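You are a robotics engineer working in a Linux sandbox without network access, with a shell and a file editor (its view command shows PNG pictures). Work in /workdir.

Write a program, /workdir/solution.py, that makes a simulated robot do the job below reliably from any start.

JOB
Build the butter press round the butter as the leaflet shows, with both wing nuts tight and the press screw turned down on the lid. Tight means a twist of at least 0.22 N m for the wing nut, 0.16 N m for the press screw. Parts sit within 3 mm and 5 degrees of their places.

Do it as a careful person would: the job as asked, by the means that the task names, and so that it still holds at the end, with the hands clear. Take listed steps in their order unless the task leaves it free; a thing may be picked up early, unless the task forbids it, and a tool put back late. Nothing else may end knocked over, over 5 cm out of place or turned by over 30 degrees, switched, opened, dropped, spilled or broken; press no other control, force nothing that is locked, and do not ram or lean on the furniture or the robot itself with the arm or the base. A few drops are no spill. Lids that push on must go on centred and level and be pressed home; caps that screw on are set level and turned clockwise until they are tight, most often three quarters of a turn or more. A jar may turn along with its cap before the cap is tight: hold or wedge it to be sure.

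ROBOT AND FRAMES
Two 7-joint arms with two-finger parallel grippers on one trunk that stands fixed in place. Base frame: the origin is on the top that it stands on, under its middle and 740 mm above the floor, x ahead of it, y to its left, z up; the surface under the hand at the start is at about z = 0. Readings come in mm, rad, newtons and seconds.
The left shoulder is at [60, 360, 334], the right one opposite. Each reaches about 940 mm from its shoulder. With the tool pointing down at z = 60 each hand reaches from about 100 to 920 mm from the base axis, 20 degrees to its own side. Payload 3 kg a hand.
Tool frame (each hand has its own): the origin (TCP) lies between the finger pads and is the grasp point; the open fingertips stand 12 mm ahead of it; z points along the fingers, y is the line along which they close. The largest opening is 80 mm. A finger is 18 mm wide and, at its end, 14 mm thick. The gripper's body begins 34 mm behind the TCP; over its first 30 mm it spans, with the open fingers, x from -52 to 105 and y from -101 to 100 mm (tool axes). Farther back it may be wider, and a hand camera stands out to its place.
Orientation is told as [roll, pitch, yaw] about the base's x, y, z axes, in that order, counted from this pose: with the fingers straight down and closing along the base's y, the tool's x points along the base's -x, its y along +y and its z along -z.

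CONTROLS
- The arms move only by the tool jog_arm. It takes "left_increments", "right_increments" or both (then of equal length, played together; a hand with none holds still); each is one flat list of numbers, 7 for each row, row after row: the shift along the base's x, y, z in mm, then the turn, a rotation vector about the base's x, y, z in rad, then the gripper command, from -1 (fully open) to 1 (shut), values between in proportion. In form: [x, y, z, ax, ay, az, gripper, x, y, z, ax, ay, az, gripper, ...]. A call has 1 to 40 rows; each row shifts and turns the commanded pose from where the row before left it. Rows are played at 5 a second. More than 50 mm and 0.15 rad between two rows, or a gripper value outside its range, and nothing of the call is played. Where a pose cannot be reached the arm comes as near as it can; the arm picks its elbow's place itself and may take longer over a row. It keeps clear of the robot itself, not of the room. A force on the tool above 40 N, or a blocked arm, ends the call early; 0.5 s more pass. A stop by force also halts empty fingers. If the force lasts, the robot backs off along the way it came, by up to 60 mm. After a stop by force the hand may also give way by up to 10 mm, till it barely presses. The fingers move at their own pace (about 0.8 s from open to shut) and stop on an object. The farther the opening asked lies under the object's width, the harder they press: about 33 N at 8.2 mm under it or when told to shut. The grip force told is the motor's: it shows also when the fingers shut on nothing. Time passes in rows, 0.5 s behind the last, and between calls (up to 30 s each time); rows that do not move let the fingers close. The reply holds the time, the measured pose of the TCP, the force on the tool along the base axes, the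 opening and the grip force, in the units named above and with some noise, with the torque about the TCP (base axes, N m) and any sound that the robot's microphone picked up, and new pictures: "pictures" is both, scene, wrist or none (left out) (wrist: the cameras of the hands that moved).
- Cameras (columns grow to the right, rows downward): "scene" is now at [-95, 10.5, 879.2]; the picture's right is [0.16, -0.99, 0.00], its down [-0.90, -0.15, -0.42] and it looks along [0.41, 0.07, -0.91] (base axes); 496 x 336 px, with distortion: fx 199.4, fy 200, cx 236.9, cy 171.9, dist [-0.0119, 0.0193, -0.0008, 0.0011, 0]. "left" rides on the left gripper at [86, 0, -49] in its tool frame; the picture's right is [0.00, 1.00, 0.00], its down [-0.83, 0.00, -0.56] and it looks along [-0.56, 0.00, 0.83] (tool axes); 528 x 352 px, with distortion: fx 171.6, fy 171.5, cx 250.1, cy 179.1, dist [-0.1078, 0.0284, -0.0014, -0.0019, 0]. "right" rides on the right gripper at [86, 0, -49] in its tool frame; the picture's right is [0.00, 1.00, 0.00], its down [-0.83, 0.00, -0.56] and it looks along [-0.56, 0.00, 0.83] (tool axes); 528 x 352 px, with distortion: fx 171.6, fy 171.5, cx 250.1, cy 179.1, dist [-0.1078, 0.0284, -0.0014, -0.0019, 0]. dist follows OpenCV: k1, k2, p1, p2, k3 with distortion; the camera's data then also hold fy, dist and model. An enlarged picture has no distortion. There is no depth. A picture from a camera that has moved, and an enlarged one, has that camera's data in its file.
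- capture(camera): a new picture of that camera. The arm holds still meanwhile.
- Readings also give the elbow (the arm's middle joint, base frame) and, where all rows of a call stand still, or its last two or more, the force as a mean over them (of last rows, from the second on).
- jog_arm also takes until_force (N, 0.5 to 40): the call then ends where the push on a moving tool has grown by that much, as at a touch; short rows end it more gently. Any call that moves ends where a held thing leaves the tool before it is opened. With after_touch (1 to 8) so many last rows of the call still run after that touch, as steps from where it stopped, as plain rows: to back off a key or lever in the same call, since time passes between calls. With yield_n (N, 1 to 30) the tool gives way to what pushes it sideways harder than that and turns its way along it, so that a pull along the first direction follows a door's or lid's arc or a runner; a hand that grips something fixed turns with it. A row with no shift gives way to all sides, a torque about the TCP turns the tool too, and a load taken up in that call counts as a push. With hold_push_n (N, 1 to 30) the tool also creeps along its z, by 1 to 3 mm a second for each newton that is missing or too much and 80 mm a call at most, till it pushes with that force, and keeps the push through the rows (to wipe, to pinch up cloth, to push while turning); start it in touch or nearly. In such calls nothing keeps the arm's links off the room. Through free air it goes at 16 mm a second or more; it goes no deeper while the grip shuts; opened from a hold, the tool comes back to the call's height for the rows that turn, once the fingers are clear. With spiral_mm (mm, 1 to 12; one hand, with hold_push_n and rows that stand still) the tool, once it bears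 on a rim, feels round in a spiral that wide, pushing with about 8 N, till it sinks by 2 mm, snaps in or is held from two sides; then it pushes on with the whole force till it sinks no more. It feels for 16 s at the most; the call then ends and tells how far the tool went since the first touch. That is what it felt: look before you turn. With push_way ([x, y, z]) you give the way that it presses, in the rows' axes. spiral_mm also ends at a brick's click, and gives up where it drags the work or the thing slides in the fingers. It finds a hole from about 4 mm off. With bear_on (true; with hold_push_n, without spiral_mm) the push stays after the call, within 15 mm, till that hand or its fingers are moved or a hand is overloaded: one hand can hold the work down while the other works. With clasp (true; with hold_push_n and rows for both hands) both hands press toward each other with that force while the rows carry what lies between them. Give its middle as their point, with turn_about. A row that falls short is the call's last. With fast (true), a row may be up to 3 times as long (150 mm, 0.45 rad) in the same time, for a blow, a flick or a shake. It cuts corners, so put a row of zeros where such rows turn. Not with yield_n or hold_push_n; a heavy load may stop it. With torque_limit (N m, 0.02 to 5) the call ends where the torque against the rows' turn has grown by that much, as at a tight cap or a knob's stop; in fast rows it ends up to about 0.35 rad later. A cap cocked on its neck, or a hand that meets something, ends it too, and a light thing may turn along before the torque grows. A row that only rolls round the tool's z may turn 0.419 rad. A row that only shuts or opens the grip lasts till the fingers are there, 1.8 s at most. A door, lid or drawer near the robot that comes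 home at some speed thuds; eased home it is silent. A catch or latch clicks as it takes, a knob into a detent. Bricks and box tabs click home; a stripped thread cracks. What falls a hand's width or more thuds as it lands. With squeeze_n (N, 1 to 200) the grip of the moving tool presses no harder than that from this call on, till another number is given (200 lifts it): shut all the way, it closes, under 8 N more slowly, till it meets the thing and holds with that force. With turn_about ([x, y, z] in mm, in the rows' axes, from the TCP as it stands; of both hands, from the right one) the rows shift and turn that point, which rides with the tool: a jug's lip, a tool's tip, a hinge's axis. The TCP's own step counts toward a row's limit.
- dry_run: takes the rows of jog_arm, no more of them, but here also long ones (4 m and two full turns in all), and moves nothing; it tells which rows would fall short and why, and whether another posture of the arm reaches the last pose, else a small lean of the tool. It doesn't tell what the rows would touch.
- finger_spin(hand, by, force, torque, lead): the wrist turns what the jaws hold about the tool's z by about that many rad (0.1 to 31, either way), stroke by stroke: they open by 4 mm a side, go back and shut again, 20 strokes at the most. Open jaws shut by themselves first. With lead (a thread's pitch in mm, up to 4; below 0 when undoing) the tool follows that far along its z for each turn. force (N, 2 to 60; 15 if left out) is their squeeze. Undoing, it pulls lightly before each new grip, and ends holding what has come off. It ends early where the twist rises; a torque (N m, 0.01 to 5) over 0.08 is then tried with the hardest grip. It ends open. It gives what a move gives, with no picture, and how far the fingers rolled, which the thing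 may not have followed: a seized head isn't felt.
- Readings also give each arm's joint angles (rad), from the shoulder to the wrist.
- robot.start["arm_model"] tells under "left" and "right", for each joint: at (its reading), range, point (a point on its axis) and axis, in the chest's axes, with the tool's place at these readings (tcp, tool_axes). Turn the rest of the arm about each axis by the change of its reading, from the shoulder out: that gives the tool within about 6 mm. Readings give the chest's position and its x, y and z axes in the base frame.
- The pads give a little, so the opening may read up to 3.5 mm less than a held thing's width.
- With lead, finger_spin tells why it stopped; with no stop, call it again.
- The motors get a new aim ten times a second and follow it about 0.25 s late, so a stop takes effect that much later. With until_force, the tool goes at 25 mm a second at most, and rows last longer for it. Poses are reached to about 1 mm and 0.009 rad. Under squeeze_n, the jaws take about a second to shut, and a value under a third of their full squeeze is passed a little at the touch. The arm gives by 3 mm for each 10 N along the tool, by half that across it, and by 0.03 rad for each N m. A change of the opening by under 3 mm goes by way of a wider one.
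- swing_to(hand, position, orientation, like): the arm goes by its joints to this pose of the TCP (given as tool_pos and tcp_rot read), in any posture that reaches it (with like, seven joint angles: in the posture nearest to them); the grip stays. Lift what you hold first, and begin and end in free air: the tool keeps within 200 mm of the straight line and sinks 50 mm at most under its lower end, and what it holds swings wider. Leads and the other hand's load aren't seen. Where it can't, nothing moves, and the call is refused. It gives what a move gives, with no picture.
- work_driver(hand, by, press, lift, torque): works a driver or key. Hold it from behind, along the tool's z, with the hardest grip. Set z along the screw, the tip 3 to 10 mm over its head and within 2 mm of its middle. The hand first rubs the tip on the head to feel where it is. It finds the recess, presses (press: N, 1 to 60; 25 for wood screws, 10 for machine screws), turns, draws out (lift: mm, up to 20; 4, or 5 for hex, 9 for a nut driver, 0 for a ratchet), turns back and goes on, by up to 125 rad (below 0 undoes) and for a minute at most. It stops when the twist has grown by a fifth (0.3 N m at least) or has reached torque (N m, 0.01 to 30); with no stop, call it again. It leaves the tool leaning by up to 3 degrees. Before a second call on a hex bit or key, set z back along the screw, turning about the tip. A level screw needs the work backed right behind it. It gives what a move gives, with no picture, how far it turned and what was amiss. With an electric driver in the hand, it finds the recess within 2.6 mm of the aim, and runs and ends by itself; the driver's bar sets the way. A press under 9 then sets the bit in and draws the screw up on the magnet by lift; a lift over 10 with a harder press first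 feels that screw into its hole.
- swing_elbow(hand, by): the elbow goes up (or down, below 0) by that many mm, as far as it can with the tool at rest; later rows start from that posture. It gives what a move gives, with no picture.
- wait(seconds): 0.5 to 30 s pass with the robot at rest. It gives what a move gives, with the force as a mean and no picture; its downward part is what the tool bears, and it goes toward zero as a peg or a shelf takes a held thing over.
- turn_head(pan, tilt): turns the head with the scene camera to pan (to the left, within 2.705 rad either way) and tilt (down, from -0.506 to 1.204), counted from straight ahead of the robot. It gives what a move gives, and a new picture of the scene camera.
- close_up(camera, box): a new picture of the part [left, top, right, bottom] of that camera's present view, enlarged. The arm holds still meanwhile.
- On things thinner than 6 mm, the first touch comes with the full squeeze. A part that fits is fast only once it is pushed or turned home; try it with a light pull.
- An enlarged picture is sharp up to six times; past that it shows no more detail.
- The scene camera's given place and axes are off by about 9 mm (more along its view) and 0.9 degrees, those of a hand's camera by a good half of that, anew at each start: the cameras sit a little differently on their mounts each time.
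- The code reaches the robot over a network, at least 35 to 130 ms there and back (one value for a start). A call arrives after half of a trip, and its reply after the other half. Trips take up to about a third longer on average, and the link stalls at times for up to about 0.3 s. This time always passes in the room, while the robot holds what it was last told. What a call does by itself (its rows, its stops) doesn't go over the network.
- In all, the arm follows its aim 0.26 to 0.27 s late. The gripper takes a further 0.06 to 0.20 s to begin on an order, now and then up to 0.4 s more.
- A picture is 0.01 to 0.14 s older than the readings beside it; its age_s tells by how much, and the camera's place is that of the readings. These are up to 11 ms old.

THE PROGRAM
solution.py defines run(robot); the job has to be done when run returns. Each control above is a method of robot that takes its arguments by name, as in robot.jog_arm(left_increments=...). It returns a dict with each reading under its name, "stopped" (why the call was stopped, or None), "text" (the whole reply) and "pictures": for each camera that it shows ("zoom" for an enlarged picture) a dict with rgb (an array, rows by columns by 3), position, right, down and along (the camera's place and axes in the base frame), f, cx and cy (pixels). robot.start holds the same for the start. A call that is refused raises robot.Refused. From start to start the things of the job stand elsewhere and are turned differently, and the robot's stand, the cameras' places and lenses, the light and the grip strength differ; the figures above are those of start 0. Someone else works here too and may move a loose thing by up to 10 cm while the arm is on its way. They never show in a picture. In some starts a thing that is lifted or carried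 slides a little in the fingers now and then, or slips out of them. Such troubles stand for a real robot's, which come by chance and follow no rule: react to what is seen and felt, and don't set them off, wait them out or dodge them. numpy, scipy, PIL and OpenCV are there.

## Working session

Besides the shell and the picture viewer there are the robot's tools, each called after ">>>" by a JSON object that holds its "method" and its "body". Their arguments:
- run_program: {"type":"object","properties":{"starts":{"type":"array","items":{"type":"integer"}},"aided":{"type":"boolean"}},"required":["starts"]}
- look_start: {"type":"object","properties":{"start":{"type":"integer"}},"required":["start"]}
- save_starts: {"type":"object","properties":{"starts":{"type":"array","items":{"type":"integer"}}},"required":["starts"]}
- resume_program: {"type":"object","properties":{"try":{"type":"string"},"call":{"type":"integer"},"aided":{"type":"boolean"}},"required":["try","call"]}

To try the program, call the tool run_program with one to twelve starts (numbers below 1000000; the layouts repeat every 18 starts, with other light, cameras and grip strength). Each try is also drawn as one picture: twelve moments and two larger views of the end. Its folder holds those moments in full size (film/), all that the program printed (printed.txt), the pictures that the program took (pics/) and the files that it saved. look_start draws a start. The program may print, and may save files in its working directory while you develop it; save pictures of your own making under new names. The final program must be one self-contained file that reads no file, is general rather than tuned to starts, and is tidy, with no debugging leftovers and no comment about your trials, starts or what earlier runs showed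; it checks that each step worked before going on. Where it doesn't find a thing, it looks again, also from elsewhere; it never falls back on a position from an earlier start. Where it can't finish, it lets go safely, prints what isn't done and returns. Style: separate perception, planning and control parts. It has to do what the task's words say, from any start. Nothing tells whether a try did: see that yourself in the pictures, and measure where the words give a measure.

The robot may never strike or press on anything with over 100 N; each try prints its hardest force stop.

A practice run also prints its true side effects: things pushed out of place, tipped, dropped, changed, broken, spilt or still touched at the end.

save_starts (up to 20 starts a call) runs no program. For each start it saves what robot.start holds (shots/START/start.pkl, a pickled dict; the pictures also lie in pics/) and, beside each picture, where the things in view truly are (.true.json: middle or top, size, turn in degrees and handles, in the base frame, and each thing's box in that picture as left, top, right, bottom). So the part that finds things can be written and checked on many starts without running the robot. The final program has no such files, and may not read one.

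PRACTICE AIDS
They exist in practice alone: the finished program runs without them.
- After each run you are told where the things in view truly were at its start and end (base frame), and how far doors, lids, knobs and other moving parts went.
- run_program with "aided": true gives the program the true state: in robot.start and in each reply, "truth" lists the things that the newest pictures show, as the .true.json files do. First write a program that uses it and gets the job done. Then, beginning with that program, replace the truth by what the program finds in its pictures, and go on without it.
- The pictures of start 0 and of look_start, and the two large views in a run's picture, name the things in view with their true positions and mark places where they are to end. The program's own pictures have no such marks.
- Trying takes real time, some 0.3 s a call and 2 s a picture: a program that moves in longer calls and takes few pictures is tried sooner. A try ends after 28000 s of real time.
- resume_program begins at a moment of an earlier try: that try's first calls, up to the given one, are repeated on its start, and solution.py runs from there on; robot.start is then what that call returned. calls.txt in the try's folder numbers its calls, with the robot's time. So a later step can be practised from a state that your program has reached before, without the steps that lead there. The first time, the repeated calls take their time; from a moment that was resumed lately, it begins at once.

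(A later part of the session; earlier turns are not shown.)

```bash
cd /workdir && sed -n 268,378p src/d_planning.py && cat src/e_control.py
```

```text
    def berth(self, pose):
        """How much nearer the hand may come to the other arm's column, which is wider at the top."""
        gap = np.linalg.norm(apply(pose, HAND_OUTLINE)[:, :2] - self.neighbour[:2], axis=1).min()
        return gap - np.interp(pose[2, 3], (40, 110, 210), (104, 128, 150))

    def outward(self, pose, least=FOLDED):
        """The pose moved, if need be, till the arm need not fold too much and keeps clear of the other."""
        for _ in range(8):
            lack, source = max((least - self.fold(pose), self.points[0]), (-self.berth(pose), self.neighbour),
                               key=lambda pair: pair[0])
            if lack < 0.3:
                break
            pose = shift(*lack * unit((pose[:3, 3] - source) * [1, 1, 0])) @ pose
        return pose

    def leg(self, start, end, extra_turns=0):
        """A path that bends round the shoulder where the straight one would come too near it."""
        least, poses = min(self.FOLDED, self.fold(start), self.fold(end)), [start]
        for pose in path(start, end, extra_turns):
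            bent = self.outward(pose, least)
            too_far = norm(bent[:3, 3] - poses[-1][:3, 3]) > ROW[0] + 5
            poses += path(poses[-1], bent, eased=False) if too_far else [bent]
        return poses[1:]

    def through(self, route, waypoints):
        """The route carried on through waypoints, turning whichever way round the wrist can."""
        for end in waypoints:
            start = route.poses[-1]
            if route.room < 0 or np.abs(start - end).max() < 1e-4:
                continue
            options = [self.follow(route, self.leg(start, end))]
            wrist = options[0].joints[6] - self.limits[6].mean()
            if abs(wrist) > np.ptp(self.limits[6]) / 2 - 3 * self.ROOM:
                options.append(self.follow(route, self.leg(start, end, -np.sign(wrist * self.axes[6, 2]))))
            route = max(options, key=lambda option: option.room)
        return route

    def over(self, pose, height):
        return self.outward(raised(pose, height - pose[2, 3]))

    def ready(self, pose):
        """High above a pose, but well in front of the trunk and the shoulders."""
        return self.over(shift(max(380 - pose[0, 3], 0)) @ pose, READY_HEIGHT)

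    def round_shoulder(self, start, end):
        """The stops that divide a wide swing round the shoulder into short ones."""
        shoulder = self.points[0] * [1, 1, 0]
        first, last = (np.arctan2(pose[1, 3] - shoulder[1], pose[0, 3] - shoulder[0]) for pose in (start, end))
        ways = np.linspace(first, last, int(abs(last - first) / 1.3) + 2)[1:-1]
        return [shift(*shoulder) @ turn(z=way) @ shift(480, 0, 420) @ DOWN for way in ways]

    def way_down(self, pose, backed):
        """Waypoints from the ready pose: above all things, where the hand looks, and straight from backed to the pose."""
        look = self.over(backed, max(pose[2, 3] + LOOK_HEIGHT, backed[2, 3]))
        return [self.over(backed, max(look[2, 3], 210)), look, backed, pose]

    def leeway(self, pose, backed):
        """A quick test: by how much the pose is neither too near a shoulder nor too far from its own."""
        return min(735 - self.fold(pose), self.fold(backed) - 195, 1.5 * self.berth(backed))

    def descent(self, pose, backed):
        key = (np.round([pose, backed], 3) + 0).tobytes()
        if key not in self.descents:
            self.descents[key] = (self.through(self.posture(self.ready(pose)), self.way_down(pose, backed))
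                                  if self.leeway(pose, backed) > 0 else Route([pose], self.zero, -1))
        return self.descents[key]

    def reluctance(self, pose):
        """A cost that leaves each side of the table to its own arm, and keeps the hand from the other's foot."""
        return -pose[1, 3] / self.points[0, 1] + (max(45 - self.berth(pose), 0) / 14) ** 2

    def transit(self, route, end, loads, obstacles):
        """The route carried on to a pose: up, across at a clear height, and down; or None.

        loads are the hand and a part in it, which may graze its surroundings on the way up if it does so at first.
        """
        start = route.poses[-1]
        lowest, pocket = max(start[2, 3], end[2, 3]), min(obstacles.clearance(loads[1][0], start @ loads[1][1]) - 0.5, 1)
        for by_middle in False, True:
            levels = (level for level in np.arange(lowest, max(lowest, 340) + 1, 20)
                      if is_clear(self.crossing(start, end, level, by_middle, row=(50, 0.6)), loads, obstacles))
            for level in itertools.islice(levels, 3):
                over = self.crossing(start, end, level, by_middle, row=(np.inf, np.inf))
                climb = self.through(route, over[:1])
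                across = self.through(climb, over[1:])
                whole = self.through(across, [end])
                stretches = ((whole.poses[len(route.poses):len(climb.poses)], loads[:1], 1),
                             (whole.poses[len(route.poses):len(climb.poses)], loads[1:], pocket),
                             (whole.poses[len(climb.poses):len(across.poses):2], loads, 10),
                             (whole.poses[len(across.poses):], loads, 1))
                if whole.room >= 0 and all(is_clear(poses, moved, obstacles, gap) for poses, moved, gap in stretches):
                    return whole
        return None

    def crossing(self, start, end, level, by_middle, row):
        """Poses on a level way from above one pose to above another; the hand may turn over the table's middle."""
        over = [self.over(start, level), self.over(end, level)]
        if by_middle:
            over[1:1] = [shift(400, 0, level) @ shift(*-pose[:3, 3]) @ pose for pose in over]
        return over[:1] + [pose for a, b in zip(over, over[1:]) for pose in path(a, b, row=row, eased=False)]


@dataclass(eq=False)
class Plan:
    """Which hand takes which part how, and to which pose."""
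    cost: float
    hand: "Hand"
    part: Thing
    grip: Grip
    grasp: np.ndarray       # the tool in the part's frame
    goal: np.ndarray        # the part in the base frame


# ======================================================================================
# Control
# ======================================================================================

class Trouble(Exception):
    """A step did not go as planned; it may be tried again."""


class Blocked(Trouble):
    """The arm did not get where it was sent."""


class Dropped(Trouble):
    """The held part left the fingers."""


class Hand:
    """One arm with its gripper and its camera.

    The robot takes steps, not poses, so aim keeps count of the pose that the hand was last sent to.
    A stop makes that count unsure; doubt is its variance, against that of the hand's arrivals.
    """

    def __init__(self, robot, side):
        self.robot, self.side, self.sign = robot, side, 1 if side == "left" else -1
        self.arm = Arm(robot.start["arm_model"][side], np.array(robot.start["chest position"]))
        self.read(robot.start)
        self.aim, self.doubt, self.opening = self.pose, 1.0, 80.0
        self.mount = Thing("camera mount", None)
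        self.lens = robot.start["pictures"][side]
        self.camera = inverse(self.pose) @ View(self.lens, self.mount).stated
        self.front = shift(480, self.sign * 300, 400) @ DOWN
        self.rest = shift(-60, self.sign * 880, 420) @ turn(z=self.sign * 1.8) @ DOWN

    def read(self, reply):
        self.pose = shift(*reply[f"{self.side}_tool_pos"])
        self.pose[:3, :3] = Rotation.from_euler("xyz", reply[f"{self.side}_tcp_rot"]).as_matrix() @ DOWN[:3, :3]
        self.joints = np.array(reply[f"{self.side}_joint angles"])
        self.width = reply[f"{self.side}_grip_width"]
        self.force = np.array(reply[f"{self.side}_force"])
        self.torque = np.array(reply[f"{self.side}_ft_torque"])

    def here(self):
        return Route([self.aim], self.joints)

    def increments(self, poses):
        rows = [[*difference(a, b), 1 - self.opening / 40] for a, b in zip([self.aim] + poses, poses)]
        return {f"{self.side}_increments": np.ravel(rows).tolist()}

    def can_follow(self, route):
        """Asks the robot whether it could go this way."""
        poses = route.poses[::-int(np.ceil(len(route.poses) / 40))][::-1]
        try:
            text = self.robot.dry_run(**self.increments(poses))["text"]
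        except self.robot.Refused:
            return True     # too long to be asked in one piece; each move is still checked as it ends
        note('dry', text[:200] if "every row" not in text else 'ok')  # DEBUG
        return "every row is in reach" in text

    def lose_count(self):
        self.aim, self.doubt = self.pose, 6.0

    def play(self, poses, **options):
        """Goes through the poses, one a row. Tells why the move was stopped, or None."""
        for first in range(0, len(poses), 40):
            batch = poses[first:first + 40]
            try:
                reply = self.robot.jog_arm(**self.increments(batch), **options)
            except self.robot.Refused as refusal:
                raise Trouble(f"a move was refused ({refusal})") from None
            self.read(reply)
            self.aim = batch[-1]
            self.reply = reply  # DEBUG
            if reply["stopped"]:
                "row's line" in reply["stopped"] or note('stop', reply["stopped"], self.pose[:3, 3], self.force, self.torque)  # DEBUG
                self.lose_count()
                if "left the tool" in reply["stopped"]:
                    raise Dropped("the part slipped out of the fingers")
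                return reply["stopped"]
        return None

    def travel(self, poses):
        """A move through free air, which must arrive. Where it arrives sets the aim right."""
        for _ in range(2):
            end = poses[-1]
            if self.play(poses + [end]):
                raise Blocked("the hand met something on its way")
            error, trust = difference(end, self.pose), self.doubt / (self.doubt + 1)
            if norm(error[:3]) > 3 or norm(error[3:]) > .02: note('off', error, self.doubt, self.joints)  # DEBUG
            if norm(error[:3]) > 12 or norm(error[3:]) > 0.1:
                self.lose_count()
                raise Blocked("the arm fell short")
            if norm(error[:3]) > 3.5 or norm(error[3:]) > 0.025:
                trust = 0.85
            self.aim, self.doubt = advance(end, trust * error), trust + 0.02
            if trust * norm(error[:3]) < 1:
                return
            poses = path(self.aim, end)

    def go(self, pose):
        self.travel(path(self.aim, pose))

    def go_by(self, *waypoints):
        """Goes through waypoints, bending round the shoulder and turning the way that the wrist can."""
        self.travel(self.arm.through(self.here(), waypoints).poses[1:] or [self.aim])

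    def try_swing(self, pose):
        angles = Rotation.from_matrix((pose @ DOWN)[:3, :3]).as_euler("xyz")
        try:
            reply = self.robot.swing_to(hand=self.side, position=pose[:3, 3].tolist(), orientation=angles.tolist(),
                                        like=self.arm.posture(pose).joints.tolist())
        except self.robot.Refused:
            note('refused', self.side, self.pose[:3, 3], pose[:3, 3])  # DEBUG
            return False
        self.read(reply)
        self.aim, self.doubt = pose, 0.2
        if np.abs(self.joints - self.arm.posture(pose).joints).max() > .3: note('swing', self.side, difference(self.pose, pose), self.joints - self.arm.posture(pose).joints)  # DEBUG
        if reply["stopped"]:
            note('swing stopped', reply["stopped"], self.pose[:3, 3], self.joints)  # DEBUG
            self.lose_count()
            raise Blocked("the hand met something on its way")
        return True

    def withdraw(self):
        """Takes the hand up to where it can swing; if the other arm is in the way, it first draws back from it."""
        for _ in range(4):
            try:
                return self.go_by(self.arm.over(self.aim, max(self.aim[2, 3], 210)), self.arm.ready(self.aim))
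            except Blocked:
                self.play(path(self.aim, shift(*35 * unit((self.front - self.aim)[:2, 3])) @ self.aim))
        raise Blocked("the arm is stuck")

    def swing(self, pose):
        """Takes the empty hand to a pose high up, with the arm in its usual posture; tells whether it could."""
        if self.pose[2, 3] < READY_HEIGHT - 10:
            self.withdraw()
        for stop in self.arm.round_shoulder(self.aim, pose):
            self.try_swing(stop)
        return self.try_swing(pose) or self.try_swing(self.front) and self.try_swing(pose)

    def retire(self):
        """Takes the hand out of the other one's way."""
        if norm(self.pose[:3, 3] - self.rest[:3, 3]) > 20:
            self.swing(self.rest)

    def touch(self, pose, force, row=4.0):
        """Goes slowly and straight toward a pose; tells whether it met something on the way."""
        start, way, doubt = self.aim, difference(self.aim, pose), self.doubt
        stopped = self.play(path(start, pose, row=(row, 0.05), eased=False), until_force=force)
        if stopped and "on the row's line" in stopped:
            on_line = advance(start, way * (difference(start, self.pose)[:3] @ way[:3]) / (way[:3] @ way[:3]))
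            if norm(difference(on_line, self.pose)[:3]) < 2:
                self.aim, self.doubt = on_line, doubt + 1
        return bool(stopped)

    def bear(self, poses, force):
        """Goes through the poses while the fingertips keep pressing on what is under them."""
        self.play([self.aim] * 3 + poses, hold_push_n=force, push_way=[0, 0, -1])
        self.lose_count()

    def rise(self, height):
        """Goes gently straight up."""
        self.travel(path(self.aim, raised(self.aim, height), row=(8, 0.1)))

    def set_opening(self, opening, **options):
        self.opening = float(np.clip(opening, 0, 80))
        if self.play([self.aim], **options):
            self.play([self.aim], **options)

    def twist(self, axis, drop, torque, row):
        """Turns half a turn clockwise about an upright axis; tells whether it ended early, at this torque.

        Once the work resists, the hand goes on by small steps and measures at rest.
        """
        start = self.aim
        if not self.play(stroke(start, axis, -np.pi, drop, row), torque_limit=torque / 2):
            return False
        done = np.pi / 2 - wrap(hand_heading(self.aim) - hand_heading(start) + np.pi / 2)
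        for _ in np.arange(done, np.pi + 0.25, 0.04):
            self.play(stroke(self.aim, axis, -0.04) * 3)
            note('  creep', wrap(hand_heading(self.pose) - hand_heading(start)), self.torque, self.force, self.width)  # DEBUG
            if self.torque[2] > torque:
                return True
        return False

    def look(self, points):
        """An undistorted close-up that shows the points as large as can be."""
        local = apply(inverse(self.pose @ self.camera), points)
        rays = (local[:, :2] / local[:, 2:].clip(min=1)).clip(-1.6, 1.6)
        square = (rays ** 2).sum(1, keepdims=True).clip(max=2.5)
        k1, k2 = self.lens["dist"][:2]
        pixels = rays * (1 + k1 * square + k2 * square ** 2) * self.lens["f"] + [self.lens["cx"], self.lens["cy"]]
        whole = np.array(self.lens["rgb"].shape[1::-1], float)
        low, high = pixels.min(0).clip(0, whole), pixels.max(0).clip(0, whole)
        size = whole * np.clip(((high - low) / whole).max(), 1 / 6, 1)
        corner = ((low + high - size) / 2).clip(0, whole - size)
        reply = self.robot.close_up(camera=self.side, box=np.r_[corner, corner + size].round().astype(int).tolist())
        fingers = Thing("fingers", visible_hand(self.width), self.pose)
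        return View(reply["pictures"]["zoom"], self.mount, [fingers])
```

```bash
cd /workdir && cat src/c_perception.py
```

```text
# ======================================================================================
# Perception
# ======================================================================================

# How far a fit may shift and turn a standing thing, and, in the tool's axes, a held one.
ON_TABLE = np.array([8, 8, 0, 0, 0, 0.15])
ANYHOW = np.array([6, 6, 6, 0.15, 0.15, 0.15])
FIRMLY_HELD = np.array([0.7, 0.4, 0.3, 0.003, 0.005, 0.005])
LOOSELY_HELD = np.array([0.4, 0.4, 3, 0.003, 0.07, 0.005])


class View:
    """An undistorted picture; mount corrects the camera's stated pose."""

    def __init__(self, picture, mount, fingers=()):
        self.image = cv2.GaussianBlur(picture["rgb"].astype(np.float32), (0, 0), 0.8)
        self.focal = picture["f"]
        self.middle = np.array([picture["cx"], picture["cy"]]) - 0.5
        self.stated = shift(*picture["position"])
        axes = np.array([picture["right"], picture["down"], picture["along"]]).T
        self.stated[:3, :3] = Rotation.from_matrix(axes).as_matrix()
        self.mount, self.fingers = mount, list(fingers)

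    @property
    def pose(self):
        return self.stated @ self.mount.pose

    @property
    def eye(self):
        return self.pose[:3, 3]

    def project(self, points):
        local = apply(inverse(self.pose), points)
        return local[..., :2] / local[..., 2:].clip(min=1) * self.focal + self.middle

    def shows(self, points, scene=(), border=4):
        """Which points lie in the picture with nothing in front of them."""
        pixels = self.project(points)
        shown = ((pixels > border) & (pixels < np.array(self.image.shape[1::-1]) - 1 - border)).all(1)
        for things, shrink in (scene, 0.2), (self.fingers, -1.5):
            for thing in things:
                local = inverse(thing.pose)
                shown[shown] = ~thing.shape.blocks(apply(local, self.eye), apply(local, points[shown]), shrink)
        return shown

    def cover(self, things, margin):
        """A mask of the pixels that the things cover."""
        mask = np.zeros(self.image.shape[:2], np.float32)
        for thing in things:
            for low, high in thing.shape.hull_boxes():
                pixels = self.project(apply(thing.pose, list(itertools.product(*zip(low - margin, high + margin)))))
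                cv2.fillConvexPoly(mask, cv2.convexHull(pixels.clip(-1e4, 1e4).round().astype(np.int32)), 1)
        return mask

    def colours(self):
        """Redness, blueness and brightness of each pixel against the mat, which is the least red thing."""
        red, green, blue = np.log(self.image + 8).transpose(2, 0, 1)
        colours = np.dstack([red - green, blue - green, green])
        return colours - np.median(colours[red - green < np.percentile(red - green, 40)], axis=0)


def sample(image, pixels):
    pixels = (pixels if pixels.ndim > 2 else pixels[None]).astype(np.float32)
    return cv2.remap(image, pixels, None, cv2.INTER_LINEAR, borderMode=cv2.BORDER_REPLICATE)


def likeness(colours, colour):
    return np.exp(-0.5 * (((colours - colour[0]) / colour[1]) ** 2).sum(-1)).astype(np.float32)


class EdgeMatch:
    """The visible edge points of a thing, and the edges that a view shows across each of them."""

    def __init__(self, view, thing, scene, reach):
        self.view, self.thing = view, thing
        points, tangents = thing.shape.edges_from(apply(inverse(thing.pose), view.eye))
        shown = view.shows(apply(thing.pose, points), [thing] + [other for other in scene if other is not thing])
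        self.points = points[shown]
        self.pixels = view.project(apply(thing.pose, self.points))
        along = unit(view.project(apply(thing.pose, self.points + 0.1 * tangents[shown])) - self.pixels)
        rays = unit(self.points - apply(inverse(thing.pose), view.eye))
        self.lengths = np.linalg.norm(np.cross(rays, tangents[shown]), axis=1)      # 0 for an edge seen end-on
        self.normals = along[:, ::-1] * [1, -1]
        self.scale = view.focal / max(norm(thing.centre() - view.eye), 70)      # pixels to a mm
        self.blur = np.hypot(0.6, 0.3 * self.scale)
        if len(self.points):
            self._search(along, min(reach * self.scale, 40) + 3 * self.blur + 2)

    def _search(self, along, reach):
        steps = np.arange(-np.ceil(reach), np.ceil(reach) + 0.1, 0.5)
        across = self.pixels[:, None] + steps[:, None] * self.normals[:, None]
        profile = np.mean([sample(self.view.image, across + k * along[:, None]) for k in (-2, 0, 2)], axis=0)
        slope = np.linalg.norm(profile[:, 2:] - profile[:, :-2], axis=2)
        before, peak, after = slope[:, :-2], slope[:, 1:-1], slope[:, 2:]
        contrast = (peak / (0.035 * profile[:, 2:-2].mean(2) + 2.5)) ** 2
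        self.strengths = contrast / (1 + contrast) * ((peak > before) & (peak >= after))
        self.offsets = steps[2:-2] + 0.25 * (before - after) / np.minimum(before - 2 * peak + after, -1e-6)

    def errors(self, spread):
        """For each point the way to its likeliest edge, in pixels, and how well that edge agrees."""
        moved = self.view.project(apply(self.thing.pose, self.points)) - self.pixels
        gaps = self.offsets - (moved * self.normals).sum(1)[:, None]
        agreement = self.strengths * np.exp(-0.5 * (gaps / spread) ** 2)
        best = np.arange(len(gaps)), agreement.argmax(1)
        return gaps[best], agreement[best]

    def jacobian(self, frame):
        """How the points move across their edges when they are shifted and turned in a frame."""
        points, camera = apply(self.thing.pose, self.points), self.view.pose
        local = apply(inverse(camera), points)
        depthwise = -(self.normals * local[:, :2]).sum(1) / local[:, 2]
        pull = np.c_[self.normals, depthwise] * (self.view.focal / local[:, 2:]) @ camera[:3, :3].T
        return np.c_[pull @ frame[:3, :3], np.cross(points - frame[:3, 3], pull) @ frame[:3, :3]]


def match_edges(views, things, scene, reach):
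    matches = [EdgeMatch(view, thing, scene, reach) for view in views for thing in things]
    return [match for match in matches if len(match.points) >= 8]


def agreement(views, thing, scene):
    """How well the views show the thing's edges where its pose puts them, from 0 to 1."""
    matches = match_edges(views, [thing], scene, 0)
    return sum(m.errors(1.3 * m.blur)[1] @ m.lengths for m in matches) / (sum(m.lengths.sum() for m in matches) + 1e-6)


def support(views, thing, scene):
    """Unlike agreement, this grows with the number of edges that are seen to fit."""
    matches = match_edges(views, [thing], scene, 0)
    return sum((m.errors(1.3 * m.blur)[1] - 0.4) @ m.lengths for m in matches) / len(views) / len(thing.shape.points)


def fit(views, things, loose, scene, reach=4.0, pivot=shift()):
    """Lays the things' edges on those in the views by changing the poses in loose.

    loose maps things and camera mounts to the shifts and turns that they are allowed about
    the pivot, a frame in their own axes. reach is how far, in mm, the edges may be off.
    """
    slots = {item: slice(6 * k, 6 * k + 6) for k, item in enumerate(loose)}
    stiffness = 1 / np.concatenate(list(loose.values())).clip(min=1e-6) ** 2
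    change = np.zeros(len(stiffness))
    for off in np.geomspace(reach, 0.2, 3 + int(reach > 3) + int(reach > 8)):
        matches = match_edges(views, things, scene, 1.5 * off)
        for narrowing in 0.9, 0.7, 0.5, 0.4:
            normal, pull = np.diag(stiffness), -stiffness * change
            for match in matches:
                spread = np.hypot(1.3 * match.blur, narrowing * off * match.scale)
                gaps, weights = match.errors(spread)
                rows = np.zeros((len(gaps), len(change)))
                if match.thing in slots:
                    rows[:, slots[match.thing]] = match.jacobian(match.thing.pose @ pivot)
                if match.view.mount in slots:
                    rows[:, slots[match.view.mount]] = -match.jacobian(match.view.pose @ pivot)
                weighted = rows.T * weights * match.lengths / (2 * spread) ** 2
                normal, pull = normal + weighted @ rows, pull + weighted @ gaps
            step = np.linalg.solve(normal, pull)
            change += step
            for item, slot in slots.items():
                item.pose = item.pose @ pivot @ advance(shift(), step[slot]) @ inverse(pivot)


class PlanView:
    """A view redrawn as seen from straight above, one map for each height, to search things in."""

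    CELL, DIRECTIONS = 2.0, 12
    REGION = (0, 740), (-620, 700)

    def __init__(self, view):
        self.view, self.colours, self.maps = view, view.colours(), {}
        cells = np.stack(np.meshgrid(*(np.arange(*ends, 10.0) for ends in self.REGION), [0.0]), -1).reshape(-1, 3)
        cells = cells[view.shows(cells), :2]
        axes = [np.arange(low, high, self.CELL) for low, high in zip(cells.min(0) - 10, cells.max(0) + 10)]
        self.grid = np.stack(np.meshgrid(*axes, indexing="ij"), -1)
        self.free = None
        self.claim([])

    def claim(self, things, margin=-1.5):
        """Leaves only those pixels free that neither the fingers nor these things cover."""
        self.free = np.pad(1 - self.view.cover(things + self.view.fingers, margin)[2:-2, 2:-2], 2)

    def redraw(self, image, height):
        return sample(image, self.view.project(np.dstack([self.grid, np.full(self.grid.shape[:2], height)])))

    def colour_map(self, colour, height):
        return self.redraw(likeness(self.colours, colour) * self.free, height)

    def edge_maps(self, height):
        """For each direction, how surely an edge that runs that way passes through each cell."""
        if height not in self.maps:
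            image = self.redraw(np.log(self.view.image + 20), height)
            x, y = (cv2.Sobel(image, cv2.CV_32F, *order) / 8 for order in ((0, 1), (1, 0)))
            xx, xy, yy = (x * x).sum(2), (x * y).sum(2), (y * y).sum(2)
            ways = np.linspace(0, 2 * np.pi, self.DIRECTIONS, endpoint=False, dtype=np.float32)[:, None, None]
            along = (xx + yy) / 2 + (xx - yy) / 2 * np.cos(ways) + xy * np.sin(ways)
            self.maps[height] = (xx + yy - along) / (xx + yy + 5 * along + 0.04 ** 2)
        return self.maps[height]

    def gather(self, maps, layers, cells, points):
        """For each cell the mean over points, counted from that cell, each read from its layer of maps."""
        strides = [maps.shape[2], 1]
        offsets = layers * maps[0].size + np.round(points[:, :2] / self.CELL).astype(int) @ strides
        return maps.take(offsets[:, None] + cells @ strides, mode="clip").mean(0)

    def guesses(self, kind, count):
        """The likeliest poses of a standing thing of this kind, by its upper edges and its colours."""
        shape = kind.shape
        upper = (np.abs(shape.tangents[:, 2]) < 0.8) & ~shape.blocks(1e5 * UP, shape.points)
        upper &= shape.points[:, 2] > min(height for *_, height in kind.patches) - 3
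        chosen = np.flatnonzero(upper)[::max(1, upper.sum() // 50)]
        points, slants = shape.points[chosen], np.arctan2(shape.tangents[chosen, 1], shape.tangents[chosen, 0])
        heights, levels = np.unique(kind.foot + 2 * np.round(points[:, 2] / 2), return_inverse=True)
        edges = np.concatenate([self.edge_maps(height) for height in heights])
        tints = np.array([self.colour_map(colour, kind.foot + height) for colour, *_, height in kind.patches])
        spots = np.array([(x, y, k) for k, (_, xs, ys, _) in enumerate(kind.patches) for x in xs for y in ys])
        window = max(int(np.ptp(shape.corners()[:, :2], axis=0).min() / self.CELL), 15)
        cells = np.argwhere(cv2.blur(tints.max(0), (window, window)) > 0.04)
        best, best_yaw = np.zeros((2, *self.grid.shape[:2]), np.float32)
        steps = int(kind.period * np.hypot(*points[:, :2].T).max() / 3.5) + 1
        for yaw in np.linspace(0, min(kind.period, np.pi), steps, endpoint=False):
            tint = self.gather(tints, spots[:, 2], cells, apply(turn(z=yaw), spots))
            likely = cells[tint > 0.15]
            ways = np.round((slants + yaw) / np.pi * self.DIRECTIONS).astype(int) % self.DIRECTIONS
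            score = self.gather(edges, levels * self.DIRECTIONS + ways, likely, apply(turn(z=yaw), points))
            score *= tint[tint > 0.15] ** 0.4
            better = score > best[tuple(likely.T)]
            best[tuple(likely[better].T)], best_yaw[tuple(likely[better].T)] = score[better], yaw
        peaks = map(tuple, np.argwhere((best == cv2.dilate(best, np.ones((7, 7)))) & (best > 0.2)))
        peaks = sorted(peaks, key=lambda cell: -best[cell])[:count]
        return [shift(*self.grid[cell], kind.foot) @ turn(z=best_yaw[cell]) for cell in peaks]

    def tint(self, thing):
        """How well the thing's spots have their colours, from 0 to 1."""
        values = []
        for colour, xs, ys, height in thing.kind.patches:
            pixels = self.view.project(apply(thing.pose, list(itertools.product(xs, ys, [height]))))
            values.append(np.mean(likeness(sample(self.colours, pixels), colour) * sample(self.free, pixels)))
        return float(np.prod(values) ** (1 / len(values)))

    def outlines(self, mask, least):
        """The table points of each patch of a mask that has at least so many square mm."""
        count, labels = cv2.connectedComponents(cv2.morphologyEx(mask.astype(np.uint8), cv2.MORPH_OPEN, np.ones((2, 2))))
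        patches = (self.grid[labels == label] for label in range(1, count))
        return [patch for patch in patches if len(patch) * self.CELL ** 2 > least]

    def leaflets(self):
        """The white sheets that lean away from the robot, found by their edges on the table."""
        found = []
        for patch in self.outlines(self.colour_map(WHITE, 0) > 0.25, 2000):
            ys, first = np.unique(patch[:, 1], return_index=True)
            xs = patch[first, 0]
            slants = np.linspace(-0.4, 0.4, 81)
            gaps = xs - slants[:, None] * ys
            fronts = np.percentile(gaps, 25, axis=1)
            on_edge = np.abs(gaps - fronts[:, None]) < 3
            k = on_edge.sum(1).argmax()
            low, high = ys[on_edge[k]][[0, -1]]
            if on_edge[k].sum() * self.CELL > 130 and xs.min() > 300:
                middle = (low + high) / 2
                pose = shift(fronts[k] + slants[k] * middle - 1, middle) @ turn(z=-slants[k]) @ turn(y=LEAFLET_LEAN)
                found.append(Thing("leaflet", Shape().solid((0, 60), span((high - low) / 2 + 2), (0, 300)), pose))
        return found

    def clutter(self, known):
        """Whatever is neither mat nor a known thing, as boxes to keep clear of."""
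        self.claim(known, margin=8)
        redness, blueness, brightness = self.colours.transpose(2, 0, 1)
        foreign = redness + 0.15 * brightness.clip(-0.3, 0.5) > 0.14
        found = []
        for patch in self.outlines(self.redraw(foreign * self.free, 0) > 0.5, 500):
            middle, size, degrees = cv2.minAreaRect(patch.astype(np.float32))
            shape = Shape().solid(span(size[0] / 2), span(size[1] / 2), (0, CLUTTER_HEIGHT))
            found.append(Thing("clutter", shape, shift(*middle) @ turn(z=np.radians(degrees))))
        return found


def best_fit(views, thing, scene, play, starts, pivot=shift()):
    """Fits the thing from several starting poses, keeps the best, and tells how well it agrees."""
    trials, others = [thing.at(pose) for pose in starts], [other for other in scene if other is not thing]
    for trial in trials:
        fit(views, [trial], {trial: play}, others, pivot=pivot)
    scores = [agreement(views, trial, others) for trial in trials]
    thing.pose = trials[int(np.argmax(scores))].pose
    return max(scores)


def settle(views, thing, scene, reach=0):
    """Fits a standing thing that may be so far off, both ways round if they differ."""
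    steps = np.arange(-reach, reach + 1, 5)
    starts = [thing.pose @ shift(x, y) @ turn(z=yaw) for x in steps for y in steps
              for yaw in ([0, np.pi] if thing.kind.period > np.pi else [0])]
    return best_fit(views, thing, scene, ON_TABLE * [1, 1, 1, 1, 1, thing.kind.period > 0], starts)


def fit_held(view, part, scene, tool, evidence):
    """Fits a held part. It is taken to sit as it was gripped, unless a slid pose agrees better by so much."""
    held, slid = inverse(tool) @ part.pose, part.at(part.pose)
    spin = [0, 0, 0, 0, 0, 0.2 * (part.name in ("lid", "nut"))]      # these are held by a round stem
    starts = [tool @ shift(z=z) @ turn(y=tilt) @ held for z in (0, 4) for tilt in (-0.07, 0, 0.07)]
    others = [thing for thing in scene if thing is not part]
    firm = best_fit([view], part, others, FIRMLY_HELD + spin, [tool @ shift(x) @ held for x in (0, -1, 1)], inverse(held))
    loose = best_fit([view], slid, others, LOOSELY_HELD + spin, starts, inverse(held))
    if loose > firm + .06: note('  held', firm, loose, loose > firm + evidence, difference(held, inverse(tool) @ slid.pose))  # DEBUG
    if loose > firm + evidence:
        part.pose = slid.pose
    return max(firm, loose)


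def overlaps(thing, scene):
    """Whether the thing's middle lies within another part of the kit, other than its holder."""
    for other in scene:
        if other.kind and other.name != thing.kind.holder:
            middle, corners = apply(inverse(other.pose), thing.centre()), other.shape.corners()
            if (middle > corners.min(0) - 3).all() and (middle < corners.max(0) + 3).all():
                return True
    return False


def rate(plan, thing, scene):
    """Fits the thing to a plan's view, and tells how surely it stands there."""
    shown = plan.view.shows(apply(thing.pose, thing.shape.points)).mean()
    if shown < 0.6 or plan.tint(thing) < 0.05:
        return 0.0
    return settle([plan.view], thing, scene) * plan.tint(thing) ** 0.3 * shown


def still_there(plans, thing, scene):
    others = [other for other in scene if other is not thing and other.kind]
    trials = [(plan, thing.at(thing.pose)) for plan in plans]
    score, trial = max(((rate(plan, trial, others), trial) for plan, trial in trials), key=lambda pair: pair[0])
    note('  still', score, trial)  # DEBUG
    thing.pose = trial.pose
    return score > 0.5


def detect(plans, name, scene, least=0.45):
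    """A thing of this kind that is not in the scene yet, or None. Its holder is searched first."""
    kind = KINDS[name]
    holders = [thing for thing in scene if thing.name == kind.holder]
    sockets = [holder.pose @ turn(z=yaw) @ shift(*socket, kind.foot)
               for holder in holders for yaw in (0, np.pi) for socket in kind.sockets]
    for plan in plans:
        plan.claim([thing for thing in scene if thing not in holders])
    for anywhere, least in (False, 0.3), (True, least):
        rated = []
        for plan in plans:
            for pose in plan.guesses(kind, 3) if anywhere else sockets:
                thing = Thing(name, kind.shape, pose, kind)
                rated.append((rate(plan, thing, scene), thing))
        rated = [(score, thing) for score, thing in rated if not overlaps(thing, scene)]
        score, thing = max(rated, key=lambda pair: pair[0], default=(0, None))
        note('detect', name, anywhere, sorted([r[0] for r in rated])[::-1][:4])  # DEBUG
        if score > least:
            return thing
    return None


def evidence(view, kind, scene, margin=0.5):
    """How much each pixel's colour speaks for a thing of this kind and against all that is known, from -1 to 1."""
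    def tint(palette):
        return np.max([likeness(colours, (mean, np.multiply(spread, [1, 1, 1.5]))) for mean, spread in palette], axis=0)

    colours = view.colours()
    own, rival = tint(kind.colours), likeness(colours, MAT) + 0.08
    for thing in scene:
        rival = np.maximum(rival, view.cover([thing], margin) * (tint(thing.kind.colours) if thing.kind else own))
    return (own - rival) / (own + rival) * np.pad(1 - view.cover(view.fingers, 1)[1:-1, 1:-1], 1)


class Silhouettes:
    """Searches views for the pose in which a thing covers most pixels of its colours, and fewest others."""

    def __init__(self, views, kind, scene):
        self.views, self.kind = views, kind
        self.maps = self.sharp = [evidence(view, kind, scene) for view in views]
        points, self.normals = kind.shape.skin(160)
        self.points = points - kind.shape.centre()

    def blur(self, width, point):
        self.maps = [cv2.GaussianBlur(image, (0, 0), width * view.focal / norm(view.eye - point))
                     for image, view in zip(self.sharp, self.views)]

    def scores(self, centres, turns):
        points = centres[:, None] + self.points @ turns.transpose(0, 2, 1)
        total = points[..., 2].min(1).clip(max=0) / 20      # it cannot sink into the table
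        for view, image in zip(self.views, self.maps):
            facing = (np.einsum("nij,ni->nj", turns, unit(view.eye - centres)) @ self.normals.T).clip(min=0)
            total += 4 * (facing * sample(image, view.project(points))).mean(1) / len(self.views)
        return total

    def search(self, around, reach, count=600):
        """The best poses within reach of a point, by climbing from many random ones."""
        random, size = np.random.default_rng(0), np.linalg.norm(self.points, axis=1).max()
        self.blur(size / 6, around)
        centres = around + random.uniform(-reach, reach, (20, count, 3))
        centres[..., 2] = np.abs(centres[..., 2])
        hull = sum(sample(image, view.project(centres)) for view, image in zip(self.views, self.maps))
        centres = centres[hull.argmax(0), np.arange(count)]
        turns = Rotation.random(count, random_state=0).as_matrix()
        for step in 0.4, 0.2, 0.1, 0.05, 0.025:
            self.blur(max(step * size / 4, 0.5), around)
            scores = self.scores(centres, turns)
            for _ in range(25):
                moves = random.normal(0, step, (len(scores), 6)) * (random.random((len(scores), 6)) < 0.5)
                trial = centres + moves[:, :3] * size / 2, Rotation.from_rotvec(moves[:, 3:]).as_matrix() @ turns
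                gains = (self.scores(*trial) - scores).clip(min=0)
                centres[gains > 0], turns[gains > 0], scores = trial[0][gains > 0], trial[1][gains > 0], scores + gains
            features = np.c_[centres / size, turns.reshape(-1, 9) / 2]
            outdone = ((cdist(features, features) < 0.25) & (scores[:, None] < scores)).any(1)
            best = np.argsort(outdone - scores)[:len(scores) // 2]
            centres, turns = centres[best], turns[best]
        poses = np.tile(np.eye(4), (len(turns), 1, 1))
        poses[:, :3, :3], poses[:, :3, 3] = turns, centres - turns @ self.kind.shape.centre()
        return list(poses)

    def score(self, thing):
        return float(self.scores(thing.centre()[None], thing.pose[None, :3, :3])[0])


def look_alikes(kind):
    """The turns about its middle after which a thing fills much the same box, one for each way up."""
    size, middle, found = np.ptp(kind.shape.corners(), axis=0), shift(*kind.shape.centre()), []
    for vector in Rotation.create_group("O").as_rotvec():
        pose = turn(*vector)
        twin = kind.period < 4 and any(np.allclose(pose[:, 2], other[:, 2]) for other in found)
        if np.allclose(np.abs(pose[:3, :3]) @ size, size, rtol=0.22) and not twin:
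            found.append(pose)
    return [middle @ pose @ inverse(middle) for pose in found]


def locate(views, name, scene, around, reach):
    """A thing of this kind that lies anyhow near a point, and how surely it lies there."""
    def refine(poses):
        trials = [Thing(name, kind.shape, pose, kind) for pose in poses]
        for trial in trials:
            fit(views, [trial], {trial: ANYHOW}, scene, 5, shift(*kind.shape.centre()))
        rated = [(support(views, trial, scene) + 0.15 * silhouettes.score(trial), trial) for trial in trials]
        note('refine', [(s, t) for s, t in rated])  # DEBUG
        return max(rated, key=lambda pair: pair[0])

    kind = KINDS[name]
    silhouettes = Silhouettes(views, kind, scene)
    _, best = refine(silhouettes.search(around, reach)[:12])
    return refine([best.pose @ flip for flip in look_alikes(kind)])


def suspects(plans, name, scene, last_seen):
    """Points at which the views show unexplained patches of a thing's colours, the likeliest first."""
    kind, rated, points = replace(KINDS[name], trim=()), [], []
    sizes = np.ptp(kind.shape.hull_boxes(), axis=1)
    usual = (sizes * np.roll(sizes, 1, axis=1)).sum() / 2       # the mean area of its silhouette
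    for plan in plans:
        for patch in plan.outlines(plan.redraw(evidence(plan.view, kind, scene, 3), 14) > 0.3, usual / 12):
            point = np.r_[patch.mean(0), 20]
            rated.append((abs(np.log(len(patch) * plan.CELL ** 2 / usual)) + norm((point - last_seen)[:2]) / 130, point))
    for cost, point in sorted(rated, key=lambda pair: pair[0]):
        if cost < 4.5 and all(norm(point - other) > 45 for other in points):
            note('  suspect', cost, point)  # DEBUG
            points.append(point)
    return points
```

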